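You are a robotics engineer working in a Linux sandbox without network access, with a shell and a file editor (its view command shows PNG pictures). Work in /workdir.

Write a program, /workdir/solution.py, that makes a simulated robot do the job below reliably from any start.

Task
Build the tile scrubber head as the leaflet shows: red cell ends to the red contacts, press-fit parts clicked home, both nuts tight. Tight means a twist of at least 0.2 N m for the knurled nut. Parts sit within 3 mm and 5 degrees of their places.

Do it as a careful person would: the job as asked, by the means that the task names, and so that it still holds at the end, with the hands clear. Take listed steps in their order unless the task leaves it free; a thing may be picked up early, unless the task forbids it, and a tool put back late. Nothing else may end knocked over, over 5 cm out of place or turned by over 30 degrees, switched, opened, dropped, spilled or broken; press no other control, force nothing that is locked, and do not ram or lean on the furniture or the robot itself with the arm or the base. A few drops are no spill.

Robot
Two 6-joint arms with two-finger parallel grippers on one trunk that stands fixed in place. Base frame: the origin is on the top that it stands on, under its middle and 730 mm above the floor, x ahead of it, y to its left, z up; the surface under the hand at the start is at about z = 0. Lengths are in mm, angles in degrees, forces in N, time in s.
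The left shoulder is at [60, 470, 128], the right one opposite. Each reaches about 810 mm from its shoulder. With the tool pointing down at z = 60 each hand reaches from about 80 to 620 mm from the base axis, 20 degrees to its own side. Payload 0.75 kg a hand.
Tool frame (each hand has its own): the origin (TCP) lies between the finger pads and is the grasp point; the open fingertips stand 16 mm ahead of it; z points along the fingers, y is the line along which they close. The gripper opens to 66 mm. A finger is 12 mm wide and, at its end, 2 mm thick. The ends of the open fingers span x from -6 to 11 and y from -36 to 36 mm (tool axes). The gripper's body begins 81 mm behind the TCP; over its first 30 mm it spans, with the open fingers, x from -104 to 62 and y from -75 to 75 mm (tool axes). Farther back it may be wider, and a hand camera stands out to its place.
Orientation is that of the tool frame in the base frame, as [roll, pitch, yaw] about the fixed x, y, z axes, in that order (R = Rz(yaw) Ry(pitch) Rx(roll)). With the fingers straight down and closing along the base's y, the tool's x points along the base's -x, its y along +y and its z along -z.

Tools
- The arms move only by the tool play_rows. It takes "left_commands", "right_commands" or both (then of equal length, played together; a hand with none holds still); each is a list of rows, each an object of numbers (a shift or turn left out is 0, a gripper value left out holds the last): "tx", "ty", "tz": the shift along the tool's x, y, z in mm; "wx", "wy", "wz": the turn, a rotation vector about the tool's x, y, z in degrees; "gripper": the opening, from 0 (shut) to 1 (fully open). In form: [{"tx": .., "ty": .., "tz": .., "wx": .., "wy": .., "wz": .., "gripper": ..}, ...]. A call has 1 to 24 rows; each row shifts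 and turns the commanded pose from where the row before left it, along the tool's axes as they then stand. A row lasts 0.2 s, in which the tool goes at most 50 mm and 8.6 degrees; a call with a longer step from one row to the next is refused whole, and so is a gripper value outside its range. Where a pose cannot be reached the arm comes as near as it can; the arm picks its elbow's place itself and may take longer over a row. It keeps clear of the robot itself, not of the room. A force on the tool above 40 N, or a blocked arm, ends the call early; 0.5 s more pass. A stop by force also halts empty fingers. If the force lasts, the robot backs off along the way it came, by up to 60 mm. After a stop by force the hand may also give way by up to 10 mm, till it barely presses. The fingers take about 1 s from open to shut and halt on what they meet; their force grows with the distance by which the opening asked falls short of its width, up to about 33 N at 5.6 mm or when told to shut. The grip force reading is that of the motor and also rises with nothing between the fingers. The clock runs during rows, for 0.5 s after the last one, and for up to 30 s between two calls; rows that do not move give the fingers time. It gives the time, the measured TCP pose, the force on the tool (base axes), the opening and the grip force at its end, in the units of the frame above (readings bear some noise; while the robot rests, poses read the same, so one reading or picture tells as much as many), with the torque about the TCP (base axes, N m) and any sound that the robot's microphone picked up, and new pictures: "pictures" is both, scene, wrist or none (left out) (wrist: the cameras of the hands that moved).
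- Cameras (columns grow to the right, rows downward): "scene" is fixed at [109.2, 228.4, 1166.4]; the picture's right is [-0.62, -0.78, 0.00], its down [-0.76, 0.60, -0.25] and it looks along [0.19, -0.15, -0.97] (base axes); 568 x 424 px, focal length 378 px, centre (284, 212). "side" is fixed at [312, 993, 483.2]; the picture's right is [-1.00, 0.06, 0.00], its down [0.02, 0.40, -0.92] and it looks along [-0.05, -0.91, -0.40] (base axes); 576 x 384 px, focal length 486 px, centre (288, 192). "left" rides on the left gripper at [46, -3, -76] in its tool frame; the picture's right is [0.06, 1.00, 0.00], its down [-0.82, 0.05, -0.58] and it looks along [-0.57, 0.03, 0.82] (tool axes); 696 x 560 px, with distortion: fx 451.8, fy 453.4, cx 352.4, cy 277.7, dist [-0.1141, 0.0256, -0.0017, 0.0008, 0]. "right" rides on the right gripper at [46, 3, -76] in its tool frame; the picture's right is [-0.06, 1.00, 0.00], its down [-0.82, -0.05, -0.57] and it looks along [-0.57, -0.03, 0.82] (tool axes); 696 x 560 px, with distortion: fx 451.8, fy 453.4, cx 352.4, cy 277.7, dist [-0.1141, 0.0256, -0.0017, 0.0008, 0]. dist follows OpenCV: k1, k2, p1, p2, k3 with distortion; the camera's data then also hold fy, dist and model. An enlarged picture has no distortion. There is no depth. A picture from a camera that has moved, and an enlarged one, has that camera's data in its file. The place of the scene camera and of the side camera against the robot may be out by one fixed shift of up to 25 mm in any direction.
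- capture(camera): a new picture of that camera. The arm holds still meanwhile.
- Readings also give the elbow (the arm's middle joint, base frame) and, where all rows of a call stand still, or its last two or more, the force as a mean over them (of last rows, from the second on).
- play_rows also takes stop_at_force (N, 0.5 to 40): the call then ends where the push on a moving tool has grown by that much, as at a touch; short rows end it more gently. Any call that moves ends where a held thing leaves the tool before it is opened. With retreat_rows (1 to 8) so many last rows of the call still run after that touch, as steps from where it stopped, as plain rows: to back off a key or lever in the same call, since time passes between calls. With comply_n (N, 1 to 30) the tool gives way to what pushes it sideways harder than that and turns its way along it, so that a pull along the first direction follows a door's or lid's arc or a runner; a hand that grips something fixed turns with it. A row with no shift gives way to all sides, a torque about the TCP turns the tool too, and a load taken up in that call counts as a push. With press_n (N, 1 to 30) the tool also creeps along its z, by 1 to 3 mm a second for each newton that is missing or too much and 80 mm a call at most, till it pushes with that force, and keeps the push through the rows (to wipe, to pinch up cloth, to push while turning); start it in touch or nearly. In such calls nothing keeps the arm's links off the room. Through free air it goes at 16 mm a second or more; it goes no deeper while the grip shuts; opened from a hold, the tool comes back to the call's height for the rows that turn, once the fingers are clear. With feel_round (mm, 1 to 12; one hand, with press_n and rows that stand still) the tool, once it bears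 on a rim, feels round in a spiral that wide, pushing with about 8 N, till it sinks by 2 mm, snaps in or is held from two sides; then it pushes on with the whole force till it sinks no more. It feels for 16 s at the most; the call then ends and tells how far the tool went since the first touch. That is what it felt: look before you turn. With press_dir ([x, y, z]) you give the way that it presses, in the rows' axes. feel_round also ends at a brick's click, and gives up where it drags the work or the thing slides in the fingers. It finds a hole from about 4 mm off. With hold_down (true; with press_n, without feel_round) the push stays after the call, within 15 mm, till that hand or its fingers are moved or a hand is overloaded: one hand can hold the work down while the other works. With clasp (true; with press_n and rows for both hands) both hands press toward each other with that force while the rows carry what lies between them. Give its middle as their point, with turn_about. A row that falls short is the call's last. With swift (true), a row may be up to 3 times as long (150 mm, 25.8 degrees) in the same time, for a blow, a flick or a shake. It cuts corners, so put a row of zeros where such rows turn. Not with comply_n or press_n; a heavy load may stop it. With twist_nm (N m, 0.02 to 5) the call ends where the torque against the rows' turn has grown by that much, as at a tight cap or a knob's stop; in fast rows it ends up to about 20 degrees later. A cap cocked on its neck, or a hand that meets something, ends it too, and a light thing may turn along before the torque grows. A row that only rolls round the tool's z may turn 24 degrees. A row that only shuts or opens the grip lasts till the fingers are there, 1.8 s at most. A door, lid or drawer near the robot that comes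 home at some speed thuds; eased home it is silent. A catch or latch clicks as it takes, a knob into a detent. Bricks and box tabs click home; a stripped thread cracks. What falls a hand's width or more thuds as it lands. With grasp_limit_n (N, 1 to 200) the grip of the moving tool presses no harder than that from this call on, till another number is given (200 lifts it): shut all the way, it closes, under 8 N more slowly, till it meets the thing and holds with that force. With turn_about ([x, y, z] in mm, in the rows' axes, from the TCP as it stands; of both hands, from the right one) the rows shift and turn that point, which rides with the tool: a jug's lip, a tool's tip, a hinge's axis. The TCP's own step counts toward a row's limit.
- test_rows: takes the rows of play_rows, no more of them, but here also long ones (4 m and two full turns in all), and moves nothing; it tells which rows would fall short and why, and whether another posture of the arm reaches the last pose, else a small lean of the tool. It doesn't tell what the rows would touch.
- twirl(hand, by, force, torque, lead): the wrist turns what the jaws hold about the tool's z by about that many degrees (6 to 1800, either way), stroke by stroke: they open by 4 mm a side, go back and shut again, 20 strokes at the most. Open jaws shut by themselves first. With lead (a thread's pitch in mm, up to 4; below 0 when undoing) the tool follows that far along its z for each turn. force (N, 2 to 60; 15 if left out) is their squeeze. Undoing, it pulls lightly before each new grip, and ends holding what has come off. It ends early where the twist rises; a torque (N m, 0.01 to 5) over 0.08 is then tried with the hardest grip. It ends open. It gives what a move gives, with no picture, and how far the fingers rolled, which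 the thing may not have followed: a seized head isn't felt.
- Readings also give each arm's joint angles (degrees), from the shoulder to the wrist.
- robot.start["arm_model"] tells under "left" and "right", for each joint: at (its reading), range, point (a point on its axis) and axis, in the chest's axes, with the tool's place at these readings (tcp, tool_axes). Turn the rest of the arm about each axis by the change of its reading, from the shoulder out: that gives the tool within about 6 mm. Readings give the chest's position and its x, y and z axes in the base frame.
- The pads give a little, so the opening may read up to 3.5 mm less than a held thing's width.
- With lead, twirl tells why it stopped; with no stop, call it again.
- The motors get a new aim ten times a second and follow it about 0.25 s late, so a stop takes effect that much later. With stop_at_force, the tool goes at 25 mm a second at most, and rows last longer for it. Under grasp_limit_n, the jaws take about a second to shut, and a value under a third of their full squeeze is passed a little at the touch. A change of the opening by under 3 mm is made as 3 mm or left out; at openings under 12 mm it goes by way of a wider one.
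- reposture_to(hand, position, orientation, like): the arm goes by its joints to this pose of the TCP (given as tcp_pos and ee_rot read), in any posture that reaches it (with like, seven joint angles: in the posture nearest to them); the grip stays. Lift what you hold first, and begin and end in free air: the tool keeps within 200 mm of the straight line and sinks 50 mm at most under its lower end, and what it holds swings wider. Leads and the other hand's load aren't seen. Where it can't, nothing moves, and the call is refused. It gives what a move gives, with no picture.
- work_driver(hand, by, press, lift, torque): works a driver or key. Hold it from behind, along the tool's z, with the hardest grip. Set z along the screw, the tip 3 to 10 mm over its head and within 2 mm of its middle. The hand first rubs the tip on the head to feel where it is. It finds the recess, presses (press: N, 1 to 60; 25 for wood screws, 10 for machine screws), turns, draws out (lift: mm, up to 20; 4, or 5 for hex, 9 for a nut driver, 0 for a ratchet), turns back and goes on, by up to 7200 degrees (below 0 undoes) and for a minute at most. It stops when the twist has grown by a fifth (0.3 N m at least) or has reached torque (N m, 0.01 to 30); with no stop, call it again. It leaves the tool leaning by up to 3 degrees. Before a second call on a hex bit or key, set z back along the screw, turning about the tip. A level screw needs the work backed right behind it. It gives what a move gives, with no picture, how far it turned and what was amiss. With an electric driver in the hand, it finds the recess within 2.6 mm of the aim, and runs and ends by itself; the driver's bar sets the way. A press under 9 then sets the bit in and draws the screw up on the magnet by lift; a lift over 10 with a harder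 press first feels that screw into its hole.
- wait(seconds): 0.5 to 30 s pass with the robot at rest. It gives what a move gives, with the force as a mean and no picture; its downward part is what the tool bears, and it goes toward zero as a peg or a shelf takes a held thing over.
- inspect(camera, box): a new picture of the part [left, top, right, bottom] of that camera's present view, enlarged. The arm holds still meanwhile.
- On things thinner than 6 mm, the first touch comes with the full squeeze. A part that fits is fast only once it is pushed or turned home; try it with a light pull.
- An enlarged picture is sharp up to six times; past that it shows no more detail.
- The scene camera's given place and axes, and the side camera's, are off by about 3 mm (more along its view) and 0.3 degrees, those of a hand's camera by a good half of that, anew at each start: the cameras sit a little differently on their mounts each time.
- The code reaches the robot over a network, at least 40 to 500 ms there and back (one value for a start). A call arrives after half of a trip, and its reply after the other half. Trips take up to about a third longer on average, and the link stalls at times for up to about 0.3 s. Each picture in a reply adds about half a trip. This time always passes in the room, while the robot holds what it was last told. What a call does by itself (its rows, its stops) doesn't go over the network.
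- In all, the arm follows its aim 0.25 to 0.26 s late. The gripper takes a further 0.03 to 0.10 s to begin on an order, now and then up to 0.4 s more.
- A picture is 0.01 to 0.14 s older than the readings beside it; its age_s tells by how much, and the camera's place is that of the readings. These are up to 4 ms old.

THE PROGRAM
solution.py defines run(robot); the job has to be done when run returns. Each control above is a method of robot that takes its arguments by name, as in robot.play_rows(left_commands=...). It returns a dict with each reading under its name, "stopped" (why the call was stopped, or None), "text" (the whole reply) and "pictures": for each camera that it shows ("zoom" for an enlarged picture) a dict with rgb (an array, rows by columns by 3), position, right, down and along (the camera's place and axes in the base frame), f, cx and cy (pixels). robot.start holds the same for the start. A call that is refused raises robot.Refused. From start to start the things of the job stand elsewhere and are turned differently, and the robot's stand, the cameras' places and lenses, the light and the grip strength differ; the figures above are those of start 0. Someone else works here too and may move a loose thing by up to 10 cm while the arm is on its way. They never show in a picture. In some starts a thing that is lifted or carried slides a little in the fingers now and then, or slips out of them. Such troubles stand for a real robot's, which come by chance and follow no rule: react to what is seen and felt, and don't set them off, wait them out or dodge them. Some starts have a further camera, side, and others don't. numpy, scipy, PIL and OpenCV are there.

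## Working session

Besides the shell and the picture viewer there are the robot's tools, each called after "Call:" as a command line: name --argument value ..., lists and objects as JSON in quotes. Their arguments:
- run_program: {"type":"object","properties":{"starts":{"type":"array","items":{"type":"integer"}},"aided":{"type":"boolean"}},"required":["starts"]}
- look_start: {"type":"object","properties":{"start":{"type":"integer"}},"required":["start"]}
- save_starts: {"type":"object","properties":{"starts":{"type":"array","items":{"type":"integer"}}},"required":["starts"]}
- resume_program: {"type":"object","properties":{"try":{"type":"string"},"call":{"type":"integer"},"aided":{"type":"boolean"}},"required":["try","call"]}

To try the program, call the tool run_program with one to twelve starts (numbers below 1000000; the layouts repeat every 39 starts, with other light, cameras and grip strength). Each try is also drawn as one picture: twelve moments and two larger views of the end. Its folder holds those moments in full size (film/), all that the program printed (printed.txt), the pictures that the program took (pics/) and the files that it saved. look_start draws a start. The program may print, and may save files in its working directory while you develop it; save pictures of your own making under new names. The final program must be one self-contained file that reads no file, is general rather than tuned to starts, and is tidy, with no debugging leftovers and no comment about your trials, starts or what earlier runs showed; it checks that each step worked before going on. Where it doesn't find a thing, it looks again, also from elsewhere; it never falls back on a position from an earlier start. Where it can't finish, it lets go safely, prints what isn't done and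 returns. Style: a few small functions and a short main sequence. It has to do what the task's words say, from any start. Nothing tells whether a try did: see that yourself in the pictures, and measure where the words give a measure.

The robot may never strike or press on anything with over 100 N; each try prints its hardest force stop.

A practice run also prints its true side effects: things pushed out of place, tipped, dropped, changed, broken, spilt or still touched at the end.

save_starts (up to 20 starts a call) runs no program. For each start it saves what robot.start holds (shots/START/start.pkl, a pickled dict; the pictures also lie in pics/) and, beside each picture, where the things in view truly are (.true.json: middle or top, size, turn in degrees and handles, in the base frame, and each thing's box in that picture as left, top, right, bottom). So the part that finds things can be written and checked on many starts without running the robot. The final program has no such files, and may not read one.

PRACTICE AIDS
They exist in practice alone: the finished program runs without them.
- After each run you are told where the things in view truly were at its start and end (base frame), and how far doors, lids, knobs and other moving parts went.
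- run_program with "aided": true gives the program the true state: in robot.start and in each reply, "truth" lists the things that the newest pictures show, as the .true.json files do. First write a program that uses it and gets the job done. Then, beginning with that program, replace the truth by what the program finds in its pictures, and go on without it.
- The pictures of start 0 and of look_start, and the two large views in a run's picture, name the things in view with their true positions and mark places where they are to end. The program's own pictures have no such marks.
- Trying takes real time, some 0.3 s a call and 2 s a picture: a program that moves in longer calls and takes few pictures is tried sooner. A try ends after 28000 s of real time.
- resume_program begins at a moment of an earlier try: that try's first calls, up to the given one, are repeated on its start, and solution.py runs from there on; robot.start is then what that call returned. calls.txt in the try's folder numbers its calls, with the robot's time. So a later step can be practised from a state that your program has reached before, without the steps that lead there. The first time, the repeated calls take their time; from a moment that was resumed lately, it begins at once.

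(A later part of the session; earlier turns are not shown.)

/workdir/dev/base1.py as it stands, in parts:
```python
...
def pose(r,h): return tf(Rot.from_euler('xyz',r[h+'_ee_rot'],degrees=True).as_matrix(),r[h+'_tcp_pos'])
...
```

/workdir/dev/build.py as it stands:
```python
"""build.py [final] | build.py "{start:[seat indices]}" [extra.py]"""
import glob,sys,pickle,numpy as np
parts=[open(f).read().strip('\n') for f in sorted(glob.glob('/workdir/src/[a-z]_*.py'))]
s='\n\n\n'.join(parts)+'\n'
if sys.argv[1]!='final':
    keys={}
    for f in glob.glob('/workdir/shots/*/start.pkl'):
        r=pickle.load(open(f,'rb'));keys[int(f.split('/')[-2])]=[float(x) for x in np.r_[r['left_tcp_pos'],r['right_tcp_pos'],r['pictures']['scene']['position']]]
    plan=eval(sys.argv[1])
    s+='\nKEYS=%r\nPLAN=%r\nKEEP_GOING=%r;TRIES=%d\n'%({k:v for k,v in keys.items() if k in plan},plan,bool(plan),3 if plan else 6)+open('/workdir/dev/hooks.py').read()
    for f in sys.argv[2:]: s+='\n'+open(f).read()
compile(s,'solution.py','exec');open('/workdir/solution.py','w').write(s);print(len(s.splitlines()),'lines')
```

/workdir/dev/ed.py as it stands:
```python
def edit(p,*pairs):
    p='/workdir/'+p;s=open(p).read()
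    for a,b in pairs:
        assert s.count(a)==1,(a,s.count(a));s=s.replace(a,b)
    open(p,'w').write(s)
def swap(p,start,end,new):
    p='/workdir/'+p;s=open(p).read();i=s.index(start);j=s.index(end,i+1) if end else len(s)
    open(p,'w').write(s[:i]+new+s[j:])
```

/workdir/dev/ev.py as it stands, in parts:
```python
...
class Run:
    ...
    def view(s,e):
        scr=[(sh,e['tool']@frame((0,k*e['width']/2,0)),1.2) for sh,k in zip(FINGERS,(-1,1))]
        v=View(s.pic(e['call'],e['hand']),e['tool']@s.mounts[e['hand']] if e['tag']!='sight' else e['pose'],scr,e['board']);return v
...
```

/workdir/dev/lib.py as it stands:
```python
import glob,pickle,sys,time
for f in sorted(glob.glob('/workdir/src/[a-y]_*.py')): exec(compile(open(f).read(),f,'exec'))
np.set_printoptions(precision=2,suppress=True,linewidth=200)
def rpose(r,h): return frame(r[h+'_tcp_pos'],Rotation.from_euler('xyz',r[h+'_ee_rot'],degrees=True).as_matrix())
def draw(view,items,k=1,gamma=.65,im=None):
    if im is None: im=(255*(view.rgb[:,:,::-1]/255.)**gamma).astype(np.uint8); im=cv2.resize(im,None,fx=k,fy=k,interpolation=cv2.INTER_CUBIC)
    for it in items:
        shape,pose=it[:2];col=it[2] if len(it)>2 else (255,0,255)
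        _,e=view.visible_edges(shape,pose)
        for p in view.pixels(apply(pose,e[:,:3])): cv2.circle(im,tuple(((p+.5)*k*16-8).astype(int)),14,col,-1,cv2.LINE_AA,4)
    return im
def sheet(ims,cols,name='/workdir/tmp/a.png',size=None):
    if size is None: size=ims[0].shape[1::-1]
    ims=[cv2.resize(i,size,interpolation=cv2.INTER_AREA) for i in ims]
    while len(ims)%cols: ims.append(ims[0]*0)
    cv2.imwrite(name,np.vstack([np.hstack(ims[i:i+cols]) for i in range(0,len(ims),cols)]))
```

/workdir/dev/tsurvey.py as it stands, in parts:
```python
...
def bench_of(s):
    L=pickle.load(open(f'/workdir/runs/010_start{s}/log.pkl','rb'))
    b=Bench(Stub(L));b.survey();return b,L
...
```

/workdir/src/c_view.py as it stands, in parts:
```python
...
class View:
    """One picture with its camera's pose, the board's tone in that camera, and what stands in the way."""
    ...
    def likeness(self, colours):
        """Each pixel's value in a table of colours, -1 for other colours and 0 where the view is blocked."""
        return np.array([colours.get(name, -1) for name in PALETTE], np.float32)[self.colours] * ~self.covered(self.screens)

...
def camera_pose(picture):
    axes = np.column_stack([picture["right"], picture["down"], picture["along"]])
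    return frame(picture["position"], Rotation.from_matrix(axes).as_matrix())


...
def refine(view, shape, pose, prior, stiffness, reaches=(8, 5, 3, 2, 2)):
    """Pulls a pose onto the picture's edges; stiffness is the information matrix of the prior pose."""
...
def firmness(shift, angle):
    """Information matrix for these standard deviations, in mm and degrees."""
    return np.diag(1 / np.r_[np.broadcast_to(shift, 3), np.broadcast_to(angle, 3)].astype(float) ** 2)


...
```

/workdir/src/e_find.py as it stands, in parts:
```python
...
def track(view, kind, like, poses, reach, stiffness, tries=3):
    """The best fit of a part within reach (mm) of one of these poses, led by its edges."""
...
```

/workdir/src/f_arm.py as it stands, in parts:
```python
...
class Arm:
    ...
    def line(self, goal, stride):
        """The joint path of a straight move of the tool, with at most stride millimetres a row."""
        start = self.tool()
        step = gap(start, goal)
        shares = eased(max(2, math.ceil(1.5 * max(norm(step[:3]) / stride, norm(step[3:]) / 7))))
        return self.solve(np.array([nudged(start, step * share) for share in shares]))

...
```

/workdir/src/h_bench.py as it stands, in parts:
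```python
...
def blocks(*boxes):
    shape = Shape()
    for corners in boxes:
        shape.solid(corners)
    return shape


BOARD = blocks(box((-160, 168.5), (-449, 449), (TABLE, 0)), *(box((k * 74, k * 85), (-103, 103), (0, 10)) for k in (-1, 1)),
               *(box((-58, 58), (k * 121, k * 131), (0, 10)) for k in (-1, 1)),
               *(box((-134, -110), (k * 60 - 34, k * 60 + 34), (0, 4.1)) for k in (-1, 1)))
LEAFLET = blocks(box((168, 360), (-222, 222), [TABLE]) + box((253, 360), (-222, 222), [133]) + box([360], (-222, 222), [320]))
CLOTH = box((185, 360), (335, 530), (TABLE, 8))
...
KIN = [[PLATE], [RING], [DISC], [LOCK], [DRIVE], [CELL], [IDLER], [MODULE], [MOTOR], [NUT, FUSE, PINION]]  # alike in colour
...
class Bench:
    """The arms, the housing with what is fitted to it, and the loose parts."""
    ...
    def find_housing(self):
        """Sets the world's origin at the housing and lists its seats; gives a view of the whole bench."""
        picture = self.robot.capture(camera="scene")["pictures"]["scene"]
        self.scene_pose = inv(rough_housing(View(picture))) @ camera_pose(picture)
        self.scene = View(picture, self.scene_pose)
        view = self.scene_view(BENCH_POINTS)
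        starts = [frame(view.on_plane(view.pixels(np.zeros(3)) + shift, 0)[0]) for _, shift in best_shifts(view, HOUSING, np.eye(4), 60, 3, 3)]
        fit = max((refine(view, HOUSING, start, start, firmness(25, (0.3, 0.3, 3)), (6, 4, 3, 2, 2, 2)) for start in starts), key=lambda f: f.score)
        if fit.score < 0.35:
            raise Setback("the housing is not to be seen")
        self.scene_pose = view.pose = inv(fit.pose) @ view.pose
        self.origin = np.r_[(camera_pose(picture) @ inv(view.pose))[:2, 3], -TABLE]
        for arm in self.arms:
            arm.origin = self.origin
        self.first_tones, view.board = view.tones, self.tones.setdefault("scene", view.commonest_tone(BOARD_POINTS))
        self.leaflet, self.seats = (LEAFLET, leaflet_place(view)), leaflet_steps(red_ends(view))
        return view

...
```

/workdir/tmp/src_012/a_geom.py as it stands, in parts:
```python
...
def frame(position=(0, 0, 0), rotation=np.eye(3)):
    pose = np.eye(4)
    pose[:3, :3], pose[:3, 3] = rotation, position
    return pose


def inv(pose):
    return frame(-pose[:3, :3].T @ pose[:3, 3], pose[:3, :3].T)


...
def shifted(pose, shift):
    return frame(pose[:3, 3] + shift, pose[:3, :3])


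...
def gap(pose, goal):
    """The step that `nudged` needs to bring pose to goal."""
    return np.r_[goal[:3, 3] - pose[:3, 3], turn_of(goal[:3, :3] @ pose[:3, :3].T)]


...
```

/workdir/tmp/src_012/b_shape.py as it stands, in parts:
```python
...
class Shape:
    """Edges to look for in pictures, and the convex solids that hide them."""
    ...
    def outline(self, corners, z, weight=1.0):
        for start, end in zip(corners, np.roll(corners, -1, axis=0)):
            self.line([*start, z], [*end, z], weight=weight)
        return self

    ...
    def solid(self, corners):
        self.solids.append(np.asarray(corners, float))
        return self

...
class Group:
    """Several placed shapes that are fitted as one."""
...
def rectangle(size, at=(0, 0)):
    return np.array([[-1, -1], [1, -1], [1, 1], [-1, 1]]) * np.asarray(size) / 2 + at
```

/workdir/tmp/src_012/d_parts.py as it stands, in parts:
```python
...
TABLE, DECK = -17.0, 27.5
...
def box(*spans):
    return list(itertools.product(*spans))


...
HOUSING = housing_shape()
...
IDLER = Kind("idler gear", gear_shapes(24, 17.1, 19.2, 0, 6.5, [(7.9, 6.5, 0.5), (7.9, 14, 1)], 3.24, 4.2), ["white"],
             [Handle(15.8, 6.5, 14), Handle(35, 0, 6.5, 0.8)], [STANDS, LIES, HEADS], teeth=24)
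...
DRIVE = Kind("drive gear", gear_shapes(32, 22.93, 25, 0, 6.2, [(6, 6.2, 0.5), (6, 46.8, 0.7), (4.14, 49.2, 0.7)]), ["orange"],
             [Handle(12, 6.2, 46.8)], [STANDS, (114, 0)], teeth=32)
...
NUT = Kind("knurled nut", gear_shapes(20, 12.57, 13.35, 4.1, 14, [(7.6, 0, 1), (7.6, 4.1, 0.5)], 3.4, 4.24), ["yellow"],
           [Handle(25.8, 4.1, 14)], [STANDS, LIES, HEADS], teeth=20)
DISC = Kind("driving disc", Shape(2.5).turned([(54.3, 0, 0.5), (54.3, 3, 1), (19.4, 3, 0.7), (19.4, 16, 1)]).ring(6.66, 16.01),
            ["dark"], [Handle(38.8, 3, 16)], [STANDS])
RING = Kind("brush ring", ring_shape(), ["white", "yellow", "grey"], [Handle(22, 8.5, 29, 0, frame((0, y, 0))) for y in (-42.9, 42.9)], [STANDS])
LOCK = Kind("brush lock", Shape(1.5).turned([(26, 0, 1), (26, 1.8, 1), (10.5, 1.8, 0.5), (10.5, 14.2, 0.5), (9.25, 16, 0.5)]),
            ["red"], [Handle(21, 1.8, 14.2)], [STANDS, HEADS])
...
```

```bash
cd /workdir && cat > tmp/t1.py <<'E'
__name__='x'
exec(open('/workdir/dev/tsurvey.py').read())
Bench.spot_parts=lambda *a:None
I=np.eye(4);KN={k.name:k for g in KIN for k in g}
def stats(v,b,L):
    c=[t for t in L['start']['truth'] if t['name']=='battery cell'][0]['centre'];O=np.array([round((c[0]+123-45)/50)*50+44.5,round((c[1]-60-5)/50)*50+5.5,17.])
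    A=[];D=[]
    for t in L['start']['truth']:
        K=KN.get(t['name'])
        if K in (RING,DISC,LOCK,DRIVE,IDLER,NUT) and t['tilt']==0 and abs(t['foot_top_z'][0]-17)<1:
            P=frame((np.array(t['centre'])-O)*(1,1,0));f=track(v,K,v.likeness(K.colours),P[None],10,firmness((9,9,.01),.01))
            if f.score>.45: A.append(P[:2,3]);D.append(f.pose[:2,3]-P[:2,3])
    A=np.array(A);D=np.array(D);M=np.vstack([np.c_[np.ones(len(A)),0*A[:,0],A[:,0],0*A[:,0],-A[:,1]],np.c_[0*A[:,0],np.ones(len(A)),0*A[:,0],A[:,1],A[:,0]]])
    x=np.linalg.lstsq(M,D.T.ravel(),rcond=None)[0];cam=camera_pose(L['park']['pictures']['scene'])
    return np.r_[x[:2],x[2:4]*100,x[4]*57.3,gap(cam,shifted(v.pose,O))]
R=[[],[],[]]
for s in range(10):
    b,L=bench_of(s)
    v=View(L['mosaic'],b.scene_pose,board=b.tones['scene']);R[0].append(stats(v,b,L))
    for i,B in enumerate([Shape(4).outline(rectangle((329,898),(4,0)),0),Shape(4).line((-150,449.5,0),(160,449.5,0)).line((-150,-449.5,0),(160,-449.5,0))]):
        B.solid(box((-160,168.5),(-449,449),(TABLE,0)));v.pose=b.scene_pose
        f=refine(v,Group([(HOUSING,I),(B,I)]),I,I,firmness(25,(.3,.3,3)),(12,8,6,4,3,2,2));v.pose=inv(f.pose)@v.pose;R[i+1].append(stats(v,b,L))
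for r in R: print(np.mean(r,0),'\n',np.std(r,0))
E
python3 tmp/t1.py | cut -c1-200
```

```text
[ -0.34   0.33   0.27   0.19  -0.     2.9    1.48 -13.42  -0.04   0.21  -0.03] 
 [0.35 0.39 0.4  0.31 0.01 4.18 3.62 4.34 0.21 0.31 0.15]
[ -0.54   0.28   0.     0.08   0.    11.59   1.07 -12.19  -0.02   0.66  -0.02] 
 [0.14 0.22 0.09 0.09 0.02 2.65 1.71 5.68 0.25 0.21 0.16]
[ -0.2    0.36   0.14   0.05   0.     3.32   0.59 -14.71   0.     0.22  -0.02] 
 [0.07 0.21 0.03 0.02 0.01 1.96 2.06 4.77 0.26 0.21 0.17]
```

```bash
cd /workdir && python3 - <<'E'
exec(open('/workdir/dev/ed.py').read())
edit('src/h_bench.py',
('''        self.scene_pose = view.pose = inv(fit.pose) @ view.pose
        self.origin =''','''        both = Group([(HOUSING, np.eye(4)), (BOARD, np.eye(4))])
        self.scene_pose = view.pose = inv(refine(view, both, fit.pose, fit.pose, stiffness, (12, 8, 6, 4, 3, 2, 2)).pose) @ view.pose
        self.origin ='''),
('''        fit = max((refine(view, HOUSING, start, start, firmness(25, (0.3, 0.3, 3)), (6, 4, 3, 2, 2, 2)) for start in starts), key=lambda f: f.score)
''','''        stiffness = firmness(25, (0.3, 0.3, 3))
        fit = max((refine(view, HOUSING, start, start, stiffness, (6, 4, 3, 2, 2, 2)) for start in starts), key=lambda fit: fit.score)
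'''),
('''LEAFLET = blocks(''','''BOARD.line((-150, 449.5, 0), (160, 449.5, 0)).line((-150, -449.5, 0), (160, -449.5, 0))
LEAFLET = blocks('''))
E
(OMP_NUM_THREADS=1 python3 dev/tsurvey.py 0 2 3 > tmp/o1.txt 2>&1 &  OMP_NUM_THREADS=1 python3 dev/tsurvey.py 5 9 1 > tmp/o2.txt 2>&1; wait); cat tmp/o1.txt tmp/o2.txt | cut -c1-180 | head -40
python3 dev/build.py "{0:[8,9,10,11,13,15,17],1:[8,9,10,12,13,15,17],3:[8,9,10,11,14,16,18],2:[8,9,10,12,14,16,17,18],13:[2,7,8,9,10,12],4:[0,1,2,3,5,7],6:[0,1,2,4,6,7],9:[0,1,2,3,5,6,7],5:[0,1,2,3,4,7]}"
```

```text
start 0 origin [392.84   5.07  17.  ] 19.8s missing [] [1, 1] leaflet 80.0
   weakest motor m1.44 s0.63 cell m1.50 s0.75 | pinion m1.79 s0.58 e gear m1.60 s0.59 | false motor m0.53 s0.16 motor m0.70 s0.22
start 2 origin [389.17   8.09  17.  ] 20.0s missing [] [1, 1] leaflet 0.0
   control module [-0.21  0.81  0.77] tilt 5 true 0 [144.89  15.01  13.77]
   weakest r gear m1.45 s0.56 ed nut m1.47 s0.69 | r gear m1.45 s0.56 motor m1.48 s0.57 | false motor m0.37 s0.24 r gear m0.40 s0.30
start 3 origin [396.75   1.45  17.  ] 18.6s missing [] [1, 1] leaflet 45.0
   weakest motor m1.37 s0.60 cell m1.50 s0.74 | pinion m1.66 s0.56 e gear m1.58 s0.59 | false motor m0.40 s0.25 r gear m0.51 s0.38
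start 5 origin [390.12  -0.37  17.  ] 18.9s missing [] [1, 1] leaflet -10.0
   weakest motor m1.06 s0.55 e gear m1.45 s0.54 | e gear m1.45 s0.54 motor m1.06 s0.55 | false motor m0.30 s0.19 h lock m0.52 s0.51
start 9 origin [404.94   9.12  17.  ] 19.7s missing [] [1, 1] leaflet 0.0
   weakest motor m1.10 s0.51 module m1.17 s0.60 | motor m1.10 s0.51 e gear m1.58 s0.56 | false h lock m0.24 s0.33 motor m0.35 s0.23
start 1 origin [395.35 -41.72  17.  ] 20.0s missing [] [1, 1] leaflet -5.0
   brush ring [-1.28  3.79  4.43] tilt 13 true 17 [ 103.12 -453.49   17.43]
   weakest h ring m1.32 s0.48 motor m1.36 s0.63 | h ring m1.32 s0.48 pinion m1.60 s0.52 | false motor m0.60 s0.39 motor m0.68 s0.21
2094 lines
```

Call:
run_program --starts '[0,1,3,2,13,4,6,9,5]' --aided true

```text
start 0: the program ran to its end; ended at 589 s after 202 calls; force stops 0; side effects: none; picture: runs/013_start0/film.png
truly, at the start (base frame, mm): sole plate middle [266.0, 377.0, 29.0], turned 83.0 degrees; idler gear middle [455.0, 340.0, 25.0], turned -90.0 degrees; drive gear middle [458.0, 180.0, 42.0], turned -90.0 degrees; driving disc middle [325.0, -210.0, 25.0], turned -90.0 degrees; brush ring middle [475.0, -210.0, 32.0], turned -90.0 degrees; idler gear middle [533.0, 254.0, 25.0], turned 176.0 degrees; drive gear middle [458.0, 263.0, 42.0], turned -90.0 degrees; driving disc middle [231.0, -373.0, 24.0], turned -7.0 degrees; brush ring middle [513.0, -366.0, 32.0], turned 145.0 degrees; motor middle [531.0, 352.0, 31.0], turned -170.0 degrees; pinion middle [507.0, 436.0, 25.0], turned -136.0 degrees; control module middle [536.0, 1.0, 30.0], turned 92.0 degrees; fuse middle [506.0, 177.0, 24.0], turned -62.0 degrees; battery cell middle [272.0, 65.0, 30.0],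 turned -90.0 degrees; knurled nut middle [393.0, 439.0, 24.0], turned 100.0 degrees; brush lock middle [376.0, 193.0, 25.0], turned -137.0 degrees
truly, at the end (base frame, mm): sole plate middle [394.0, 6.0, 87.0], turned -90.0 degrees; idler gear middle [455.0, 340.0, 25.0], turned -90.0 degrees; drive gear middle [394.0, 65.0, 84.0], turned -31.0 degrees; driving disc middle [393.0, 65.0, 91.0], turned 171.0 degrees; brush ring middle [393.0, 65.0, 103.0], turned -165.0 degrees; idler gear middle [533.0, 254.0, 25.0], turned 176.0 degrees; drive gear middle [394.0, -55.0, 84.0], turned -121.0 degrees; driving disc middle [230.0, -373.0, 24.0], turned -7.0 degrees; brush ring middle [513.0, -366.0, 32.0], turned 145.0 degrees; motor middle [531.0, 352.0, 31.0], turned -170.0 degrees; pinion middle [507.0, 436.0, 25.0], turned -136.0 degrees; control module middle [536.0, 1.0, 30.0], turned 92.0 degrees; fuse middle [505.0, 177.0, 24.0], turned -62.0 degrees; battery cell middle [272.0, 65.0, 30.0], turned -90.0 degrees; knurled nut middle [393.0, 439.0, 24.0], turned 100.0 degrees; brush lock middle [394.0, 65.0, 107.0], turned 88.0 degrees
Setback: the part has moved
All parts are fitted and both nuts are tight.

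start 1: the program ran to its end; ended at 1015 s after 388 calls; force stops 1, the hardest at 40 N; side effects: none; picture: runs/013_start1/film.png
truly, at the start (base frame, mm): sole plate middle [266.0, 326.0, 29.0], turned 60.0 degrees; idler gear middle [455.0, 269.0, 25.0], turned -91.0 degrees; drive gear middle [458.0, 130.0, 42.0], turned -90.0 degrees; driving disc middle [352.0, -261.0, 25.0], turned -179.0 degrees; brush ring middle [475.0, -260.0, 32.0], turned -90.0 degrees; idler gear middle [430.0, 388.0, 25.0], turned 51.0 degrees; drive gear middle [458.0, 213.0, 42.0], turned -90.0 degrees; driving disc middle [242.0, -448.0, 25.0], turned 111.0 degrees; brush ring middle [499.0, -502.0, 30.0], turned 129.0 degrees; motor middle [525.0, 290.0, 40.0], turned -90.0 degrees; pinion middle [514.0, 380.0, 25.0], turned 48.0 degrees; control module middle [525.0, -115.0, 30.0], turned -90.0 degrees; fuse middle [531.0, -27.0, 24.0], turned -163.0 degrees; battery cell middle [272.0, 15.0, 30.0], turned -90.0 degrees; knurled nut middle [182.0, 96.0, 7.0], turned -171.0 degrees; brush lock middle [532.0, 135.0, 25.0], turned -90.0 degrees
truly, at the end (base frame, mm): sole plate middle [274.0, 318.0, 29.0], turned 59.0 degrees; idler gear middle [455.0, 269.0, 25.0], turned -91.0 degrees; drive gear middle [394.0, 17.0, 85.0], turned -75.0 degrees; driving disc middle [395.0, 15.0, 75.0], turned 105.0 degrees; brush ring middle [394.0, 17.0, 86.0], turned 117.0 degrees; idler gear middle [430.0, 388.0, 25.0], turned 51.0 degrees; drive gear middle [395.0, -105.0, 84.0], turned 44.0 degrees; driving disc middle [242.0, -448.0, 25.0], turned 111.0 degrees; brush ring middle [499.0, -503.0, 30.0], turned 129.0 degrees; motor middle [525.0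, 290.0, 40.0], turned -90.0 degrees; pinion middle [514.0, 380.0, 25.0], turned 48.0 degrees; control module middle [525.0, -115.0, 30.0], turned -90.0 degrees; fuse middle [531.0, -27.0, 24.0], turned -163.0 degrees; battery cell middle [272.0, 15.0, 30.0], turned -90.0 degrees; knurled nut middle [182.0, 96.0, 7.0], turned -171.0 degrees; brush lock middle [394.0, 19.0, 108.0], turned -106.0 degrees
Setback: the part slipped out of the fingers
Setback: the nut is not on its stud
Setback: the nut is not on its stud
Setback: the nut is not on its stud
Setback: the part did not stay in its seat
Setback: the part did not stay in its seat
Setback: the part did not stay in its seat
Setback: the part did not stay in its seat
Setback: the part did not stay in its seat
Setback: stopped in row 3 (left hand): the force on the tool passed its limit at 40 N (the readings are from after the stop); the commanded pose is now the measured one
All parts are fitted and both nuts are tight.

start 3: the program ran to its end; ended at 523 s after 186 calls; force stops 0; side effects: none; picture: runs/013_start3/film.png
truly, at the start (base frame, mm): sole plate middle [247.0, 332.0, 29.0], turned -100.0 degrees; idler gear middle [455.0, 340.0, 25.0], turned -90.0 degrees; drive gear middle [458.0, 180.0, 42.0], turned -90.0 degrees; driving disc middle [325.0, -210.0, 25.0], turned -90.0 degrees; brush ring middle [475.0, -210.0, 32.0], turned -90.0 degrees; idler gear middle [450.0, 447.0, 25.0], turned -136.0 degrees; drive gear middle [458.0, 263.0, 42.0], turned -90.0 degrees; driving disc middle [348.0, -357.0, 25.0], turned 0.0 degrees; brush ring middle [507.0, -349.0, 32.0], turned -113.0 degrees; motor middle [544.0, 339.0, 31.0], turned 155.0 degrees; pinion middle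 [547.0, 378.0, 25.0], turned 5.0 degrees; control module middle [525.0, -65.0, 30.0], turned -90.0 degrees; fuse middle [529.0, -18.0, 24.0], turned -144.0 degrees; battery cell middle [272.0, 65.0, 30.0], turned -90.0 degrees; knurled nut middle [289.0, 156.0, 24.0], turned 56.0 degrees; brush lock middle [532.0, 185.0, 25.0], turned -90.0 degrees
truly, at the end (base frame, mm): sole plate middle [395.0, 6.0, 87.0], turned 90.0 degrees; idler gear middle [455.0, 340.0, 25.0], turned -90.0 degrees; drive gear middle [395.0, 65.0, 84.0], turned 88.0 degrees; driving disc middle [395.0, -55.0, 91.0], turned -3.0 degrees; brush ring middle [394.0, -56.0, 103.0], turned -74.0 degrees; idler gear middle [450.0, 447.0, 25.0], turned -136.0 degrees; drive gear middle [394.0, -54.0, 84.0], turned 42.0 degrees; driving disc middle [348.0, -357.0, 25.0], turned 0.0 degrees; brush ring middle [507.0, -349.0, 32.0], turned -113.0 degrees; motor middle [543.0, 337.0, 31.0], turned -131.0 degrees; pinion middle [547.0, 378.0, 25.0], turned 5.0 degrees; control module middle [525.0, -65.0, 30.0], turned -90.0 degrees; fuse middle [529.0, -18.0, 24.0], turned -144.0 degrees; battery cell middle [272.0, 65.0, 30.0], turned -90.0 degrees; knurled nut middle [338.0, 5.0, 87.0], turned 117.0 degrees; brush lock middle [394.0, -54.0, 107.0], turned -120.0 degrees
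Setback: the part slipped out of the fingers
All parts are fitted and both nuts are tight.

start 2: the program ran to its end; ended at 625 s after 221 calls; force stops 1, the hardest at 40 N; side effects: none; picture: runs/013_start2/film.png
truly, at the start (base frame, mm): sole plate middle [335.0, 310.0, 29.0], turned -90.0 degrees; idler gear middle [223.0, 292.0, 17.0], turned 156.0 degrees; drive gear middle [458.0, 180.0, 42.0], turned -90.0 degrees; driving disc middle [325.0, -210.0, 25.0], turned -90.0 degrees; brush ring middle [475.0, -210.0, 32.0], turned -90.0 degrees; idler gear middle [456.0, 463.0, 19.0], turned -105.0 degrees; drive gear middle [468.0, 276.0, 42.0], turned 83.0 degrees; driving disc middle [325.0, -355.0, 25.0], turned -90.0 degrees; brush ring middle [486.0, -438.0, 32.0], turned -35.0 degrees; motor middle [514.0, 498.0, 14.0], turned 120.0 degrees; pinion middle [496.0, 387.0, 25.0], turned 20.0 degrees; control module middle [540.0, 19.0, 30.0], turned -8.0 degrees; fuse middle [321.0, 162.0, 24.0], turned -49.0 degrees; battery cell middle [272.0, 65.0, 30.0], turned -90.0 degrees; knurled nut middle [220.0, 48.0, 12.0], turned 89.0 degrees; brush lock middle [532.0, 185.0, 25.0], turned -90.0 degrees
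truly, at the end (base frame, mm): sole plate middle [394.0, 5.0, 87.0], turned 90.0 degrees; idler gear middle [222.0, 292.0, 17.0], turned 156.0 degrees; drive gear middle [395.0, 66.0, 84.0], turned -168.0 degrees; driving disc middle [394.0, -54.0, 91.0], turned -104.0 degrees; brush ring middle [394.0, -54.0, 103.0], turned -43.0 degrees; idler gear middle [456.0, 463.0, 19.0], turned -106.0 degrees; drive gear middle [395.0, -54.0, 84.0], turned -127.0 degrees; driving disc middle [325.0, -355.0, 25.0], turned -90.0 degrees; brush ring middle [486.0, -438.0, 32.0], turned -35.0 degrees; motor middle [514.0, 498.0, 14.0], turned 120.0 degrees; pinion middle [496.0, 387.0, 25.0], turned 20.0 degrees; control module middle [540.0, 19.0, 30.0], turned -9.0 degrees; fuse middle [321.0, 162.0, 24.0], turned -49.0 degrees; battery cell middle [272.0, 65.0, 30.0], turned -90.0 degrees; knurled nut middle [451.0, 5.0, 87.0], turned 2.0 degrees; brush lock middle [395.0, 66.0, 107.0], turned -88.0 degrees
All parts are fitted and both nuts are tight.

start 13: the program ran to its end; ended at 781 s after 291 calls; force stops 0; side effects: none; picture: runs/013_start13/film.png
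truly, at the start (base frame, mm): sole plate middle [285.0, 260.0, 29.0], turned -90.0 degrees; idler gear middle [405.0, 290.0, 25.0], turned -90.0 degrees; drive gear middle [408.0, 130.0, 42.0], turned -90.0 degrees; driving disc middle [195.0, -261.0, 25.0], turned 18.0 degrees; brush ring middle [425.0, -260.0, 32.0], turned -90.0 degrees; idler gear middle [486.0, 350.0, 25.0], turned 102.0 degrees; drive gear middle [408.0, 213.0, 42.0], turned -90.0 degrees; driving disc middle [252.0, -430.0, 25.0], turned -31.0 degrees; brush ring middle [433.0, -504.0, 30.0], turned 73.0 degrees; motor middle [435.0, 362.0, 31.0], turned 135.0 degrees; pinion middle [453.0, 414.0, 8.0], turned -142.0 degrees; control module middle [475.0, -115.0, 30.0], turned -90.0 degrees; fuse middle [489.0, 86.0, 24.0], turned 75.0 degrees; battery cell middle [222.0, 15.0, 30.0], turned -90.0 degrees; knurled nut middle [215.0, 92.0, 24.0], turned -90.0 degrees; brush lock middle [482.0, 135.0, 25.0], turned -90.0 degrees
truly, at the end (base frame, mm): sole plate middle [294.0, 262.0, 29.0], turned -90.0 degrees; idler gear middle [405.0, 290.0, 25.0], turned -90.0 degrees; drive gear middle [345.0, 15.0, 84.0], turned -137.0 degrees; driving disc middle [195.0, -261.0, 25.0], turned 18.0 degrees; brush ring middle [425.0, -260.0, 32.0], turned -90.0 degrees; idler gear middle [486.0, 350.0, 25.0], turned 102.0 degrees; drive gear middle [345.0, -104.0, 84.0], turned 110.0 degrees; driving disc middle [252.0, -430.0, 25.0], turned -31.0 degrees; brush ring middle [433.0, -504.0, 29.0], turned 73.0 degrees; motor middle [372.0, -27.0, 46.0], turned 169.0 degrees; pinion middle [372.0, -27.0, 66.0], turned -66.0 degrees; control module middle [475.0, -115.0, 30.0], turned -90.0 degrees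; fuse middle [489.0, 86.0, 24.0], turned 75.0 degrees; battery cell middle [222.0, 15.0, 30.0], turned -90.0 degrees; knurled nut middle [215.0, 92.0, 24.0], turned -90.0 degrees; brush lock middle [482.0, 135.0, 25.0], turned -90.0 degrees
Setback: the part does not go home
Setback: the part has swung in the fingers
Setback: the part does not go home
Setback: the part does not go home
Setback: the part does not go home
Setback: a part is still in the hand
Setback: a part is still in the hand
Not done: sole plate, knurled nut, knurled nut, driving disc, driving disc, brush ring, brush ring, brush lock, brush lock

start 4: the program ran to its end; ended at 522 s after 186 calls; force stops 0; side effects: none; picture: runs/013_start4/film.png
truly, at the start (base frame, mm): sole plate middle [259.0, 338.0, 29.0], turned -166.0 degrees; idler gear middle [455.0, 340.0, 25.0], turned -90.0 degrees; drive gear middle [458.0, 180.0, 42.0], turned -90.0 degrees; driving disc middle [325.0, -210.0, 25.0], turned -90.0 degrees; brush ring middle [475.0, -210.0, 32.0], turned -90.0 degrees; idler gear middle [450.0, 485.0, 8.0], turned 40.0 degrees; drive gear middle [458.0, 263.0, 42.0], turned -90.0 degrees; driving disc middle [277.0, -396.0, 25.0], turned -54.0 degrees; brush ring middle [458.0, -453.0, 30.0], turned 36.0 degrees; motor middle [549.0, 398.0, 31.0], turned -117.0 degrees; pinion middle [516.0, 472.0, 8.0], turned -173.0 degrees; control module middle [533.0, 8.0, 30.0], turned -113.0 degrees; fuse middle [363.0, 163.0, 24.0], turned 101.0 degrees; battery cell middle [272.0, 65.0, 30.0], turned -90.0 degrees; knurled nut middle [299.0, 169.0, 24.0], turned -89.0 degrees; brush lock middle [532.0, 185.0, 25.0], turned -90.0 degrees
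truly, at the end (base frame, mm): sole plate middle [259.0, 338.0, 29.0], turned -166.0 degrees; idler gear middle [394.0, 24.0, 67.0], turned -78.0 degrees; drive gear middle [458.0, 180.0, 42.0], turned -90.0 degrees; driving disc middle [325.0, -210.0, 25.0], turned -90.0 degrees; brush ring middle [475.0, -210.0, 32.0], turned -90.0 degrees; idler gear middle [450.0, 485.0, 8.0], turned 40.0 degrees; drive gear middle [458.0, 263.0, 42.0], turned -90.0 degrees; driving disc middle [277.0, -396.0, 25.0], turned -54.0 degrees; brush ring middle [458.0, -453.0, 30.0], turned 36.0 degrees; motor middle [421.0, 24.0, 47.0], turned 9.0 degrees; pinion middle [421.0, 24.0, 68.0], turned 69.0 degrees; control module middle [438.0, -49.0, 57.0], turned -90.0 degrees; fuse middle [438.0, 84.0, 58.0], turned 89.0 degrees; battery cell middle [351.0, 61.0, 56.0], turned -90.0 degrees; knurled nut middle [299.0, 169.0, 24.0], turned -89.0 degrees; brush lock middle [532.0, 185.0, 25.0], turned -90.0 degrees
All parts are fitted and both nuts are tight.

start 6: the program ran to its end; ended at 441 s after 145 calls; force stops 1, the hardest at 40 N; side effects: none; picture: runs/013_start6/film.png
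truly, at the start (base frame, mm): sole plate middle [245.0, 327.0, 29.0], turned 89.0 degrees; idler gear middle [532.0, 465.0, 18.0], turned -114.0 degrees; drive gear middle [458.0, 180.0, 42.0], turned -90.0 degrees; driving disc middle [325.0, -210.0, 25.0], turned -90.0 degrees; brush ring middle [475.0, -210.0, 32.0], turned -90.0 degrees; idler gear middle [474.0, 414.0, 25.0], turned 25.0 degrees; drive gear middle [473.0, 338.0, 42.0], turned -78.0 degrees; driving disc middle [240.0, -391.0, 25.0], turned 47.0 degrees; brush ring middle [528.0, -365.0, 32.0], turned 62.0 degrees; motor middle [389.0, 571.0, 14.0], turned 104.0 degrees; pinion middle [453.0, 271.0, 25.0], turned 139.0 degrees; control module middle [525.0, -65.0, 30.0], turned -90.0 degrees; fuse middle [538.0, -1.0, 24.0], turned 85.0 degrees; battery cell middle [272.0, 65.0, 30.0], turned -90.0 degrees; knurled nut middle [287.0, 161.0, 24.0], turned 99.0 degrees; brush lock middle [532.0, 185.0, 25.0], turned -90.0 degrees
truly, at the end (base frame, mm): sole plate middle [245.0, 327.0, 29.0], turned 89.0 degrees; idler gear middle [532.0, 465.0, 18.0], turned -113.0 degrees; drive gear middle [458.0, 180.0, 42.0], turned -90.0 degrees; driving disc middle [325.0, -210.0, 25.0], turned -90.0 degrees; brush ring middle [475.0, -210.0, 32.0], turned -90.0 degrees; idler gear middle [394.0, -12.0, 67.0], turned -17.0 degrees; drive gear middle [473.0, 338.0, 42.0], turned -78.0 degrees; driving disc middle [240.0, -391.0, 25.0], turned 47.0 degrees; brush ring middle [528.0, -365.0, 32.0], turned 62.0 degrees; motor middle [421.0, 24.0, 46.0], turned -112.0 degrees; pinion middle [421.0, 24.0, 68.0], turned 155.0 degrees; control module middle [438.0, -49.0, 57.0], turned -90.0 degrees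; fuse middle [438.0, 84.0, 57.0], turned 90.0 degrees; battery cell middle [272.0, 65.0, 30.0], turned -90.0 degrees; knurled nut middle [287.0, 161.0, 24.0], turned 99.0 degrees; brush lock middle [532.0, 185.0, 25.0], turned -90.0 degrees
All parts are fitted and both nuts are tight.

start 9: the program ran to its end; ended at 603 s after 205 calls; force stops 1, the hardest at 47 N; side effects: none; picture: runs/013_start9/film.png
truly, at the start (base frame, mm): sole plate middle [323.0, 346.0, 29.0], turned -99.0 degrees; idler gear middle [455.0, 340.0, 25.0], turned -90.0 degrees; drive gear middle [458.0, 180.0, 42.0], turned -90.0 degrees; driving disc middle [325.0, -210.0, 25.0], turned -90.0 degrees; brush ring middle [475.0, -210.0, 32.0], turned -90.0 degrees; idler gear middle [470.0, 435.0, 25.0], turned 156.0 degrees; drive gear middle [458.0, 263.0, 42.0], turned -90.0 degrees; driving disc middle [264.0, -376.0, 25.0], turned -16.0 degrees; brush ring middle [481.0, -443.0, 32.0], turned 61.0 degrees; motor middle [543.0, 365.0, 31.0], turned -7.0 degrees; pinion middle [474.0, 387.0, 25.0], turned -15.0 degrees; control module middle [538.0, 15.0, 30.0], turned -39.0 degrees; fuse middle [525.0, 75.0, 30.0], turned -90.0 degrees; battery cell middle [272.0, 65.0, 30.0], turned -90.0 degrees; knurled nut middle [265.0, 142.0, 24.0], turned -90.0 degrees; brush lock middle [532.0, 185.0, 25.0], turned -90.0 degrees
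truly, at the end (base frame, mm): sole plate middle [323.0, 346.0, 29.0], turned -99.0 degrees; idler gear middle [394.0, 24.0, 67.0], turned 152.0 degrees; drive gear middle [458.0, 180.0, 42.0], turned -90.0 degrees; driving disc middle [325.0, -210.0, 25.0], turned -90.0 degrees; brush ring middle [475.0, -210.0, 32.0], turned -90.0 degrees; idler gear middle [394.0, -12.0, 67.0], turned 94.0 degrees; drive gear middle [458.0, 263.0, 42.0], turned -90.0 degrees; driving disc middle [264.0, -376.0, 25.0], turned -16.0 degrees; brush ring middle [481.0, -443.0, 32.0], turned 61.0 degrees; motor middle [421.0, 24.0, 46.0], turned -150.0 degrees; pinion middle [421.0, 24.0, 68.0], turned 174.0 degrees; control module middle [438.0, -50.0, 57.0], turned -90.0 degrees; fuse middle [438.0, 84.0, 57.0], turned -90.0 degrees; battery cell middle [351.0, 61.0, 56.0], turned -90.0 degrees; knurled nut middle [265.0, 142.0, 24.0], turned -90.0 degrees; brush lock middle [532.0, 185.0, 25.0], turned -90.0 degrees
Setback: the part has swung in the fingers
Setback: the part does not go home
Setback: stopped in row 6 (right hand): the force on the tool passed its limit at 47 N (the readings are from after the stop); the commanded pose is now the measured one
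All parts are fitted and both nuts are tight.

start 5: the program ran to its end; ended at 376 s after 138 calls; force stops 0; side effects: none; picture: runs/013_start5/film.png
truly, at the start (base frame, mm): sole plate middle [313.0, 320.0, 29.0], turned 94.0 degrees; idler gear middle [455.0, 340.0, 25.0], turned -90.0 degrees; drive gear middle [458.0, 180.0, 42.0], turned -90.0 degrees; driving disc middle [325.0, -210.0, 25.0], turned -90.0 degrees; brush ring middle [475.0, -210.0, 32.0], turned -90.0 degrees; idler gear middle [468.0, 440.0, 25.0], turned -152.0 degrees; drive gear middle [458.0, 263.0, 42.0], turned -90.0 degrees; driving disc middle [307.0, -396.0, 25.0], turned -139.0 degrees; brush ring middle [506.0, -353.0, 32.0], turned -3.0 degrees; motor middle [557.0, 349.0, 31.0], turned 107.0 degrees; pinion middle [534.0, 406.0, 25.0], turned -36.0 degrees; control module middle [525.0, -65.0, 30.0], turned -90.0 degrees; fuse middle [538.0, -23.0, 24.0], turned 137.0 degrees; battery cell middle [272.0, 65.0, 30.0], turned -90.0 degrees; knurled nut middle [265.0, 142.0, 24.0], turned -90.0 degrees; brush lock middle [532.0, 185.0, 25.0], turned -90.0 degrees
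truly, at the end (base frame, mm): sole plate middle [313.0, 320.0, 29.0], turned 94.0 degrees; idler gear middle [455.0, 340.0, 25.0], turned -90.0 degrees; drive gear middle [458.0, 180.0, 42.0], turned -90.0 degrees; driving disc middle [325.0, -210.0, 25.0], turned -90.0 degrees; brush ring middle [475.0, -210.0, 32.0], turned -90.0 degrees; idler gear middle [468.0, 440.0, 25.0], turned -152.0 degrees; drive gear middle [458.0, 263.0, 42.0], turned -90.0 degrees; driving disc middle [307.0, -396.0, 25.0], turned -139.0 degrees; brush ring middle [506.0, -353.0, 32.0], turned -3.0 degrees; motor middle [421.0, 24.0, 47.0], turned 152.0 degrees; pinion middle [421.0, 24.0, 68.0], turned 113.0 degrees; control module middle [438.0, -49.0, 57.0], turned -90.0 degrees; fuse middle [438.0, 84.0, 57.0], turned 90.0 degrees; battery cell middle [351.0, 61.0, 56.0], turned -90.0 degrees; knurled nut middle [265.0, 142.0, 24.0], turned -90.0 degrees; brush lock middle [532.0, 185.0, 25.0], turned -90.0 degrees
All parts are fitted and both nuts are tight.
```

```bash
cd /workdir; ls runs | tail -12; wc -l src/*.py
```

```text
012_start7
012_start8
012_start9
013_start0
013_start1
013_start13
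013_start2
013_start3
013_start4
013_start5
013_start6
013_start9
   121 src/a_geom.py
   140 src/b_shape.py
   220 src/c_view.py
   167 src/d_parts.py
   185 src/e_find.py
   323 src/f_arm.py
   131 src/g_plan.py
   321 src/h_bench.py
   305 src/i_work.py
    55 src/z_main.py
  1968 total
```

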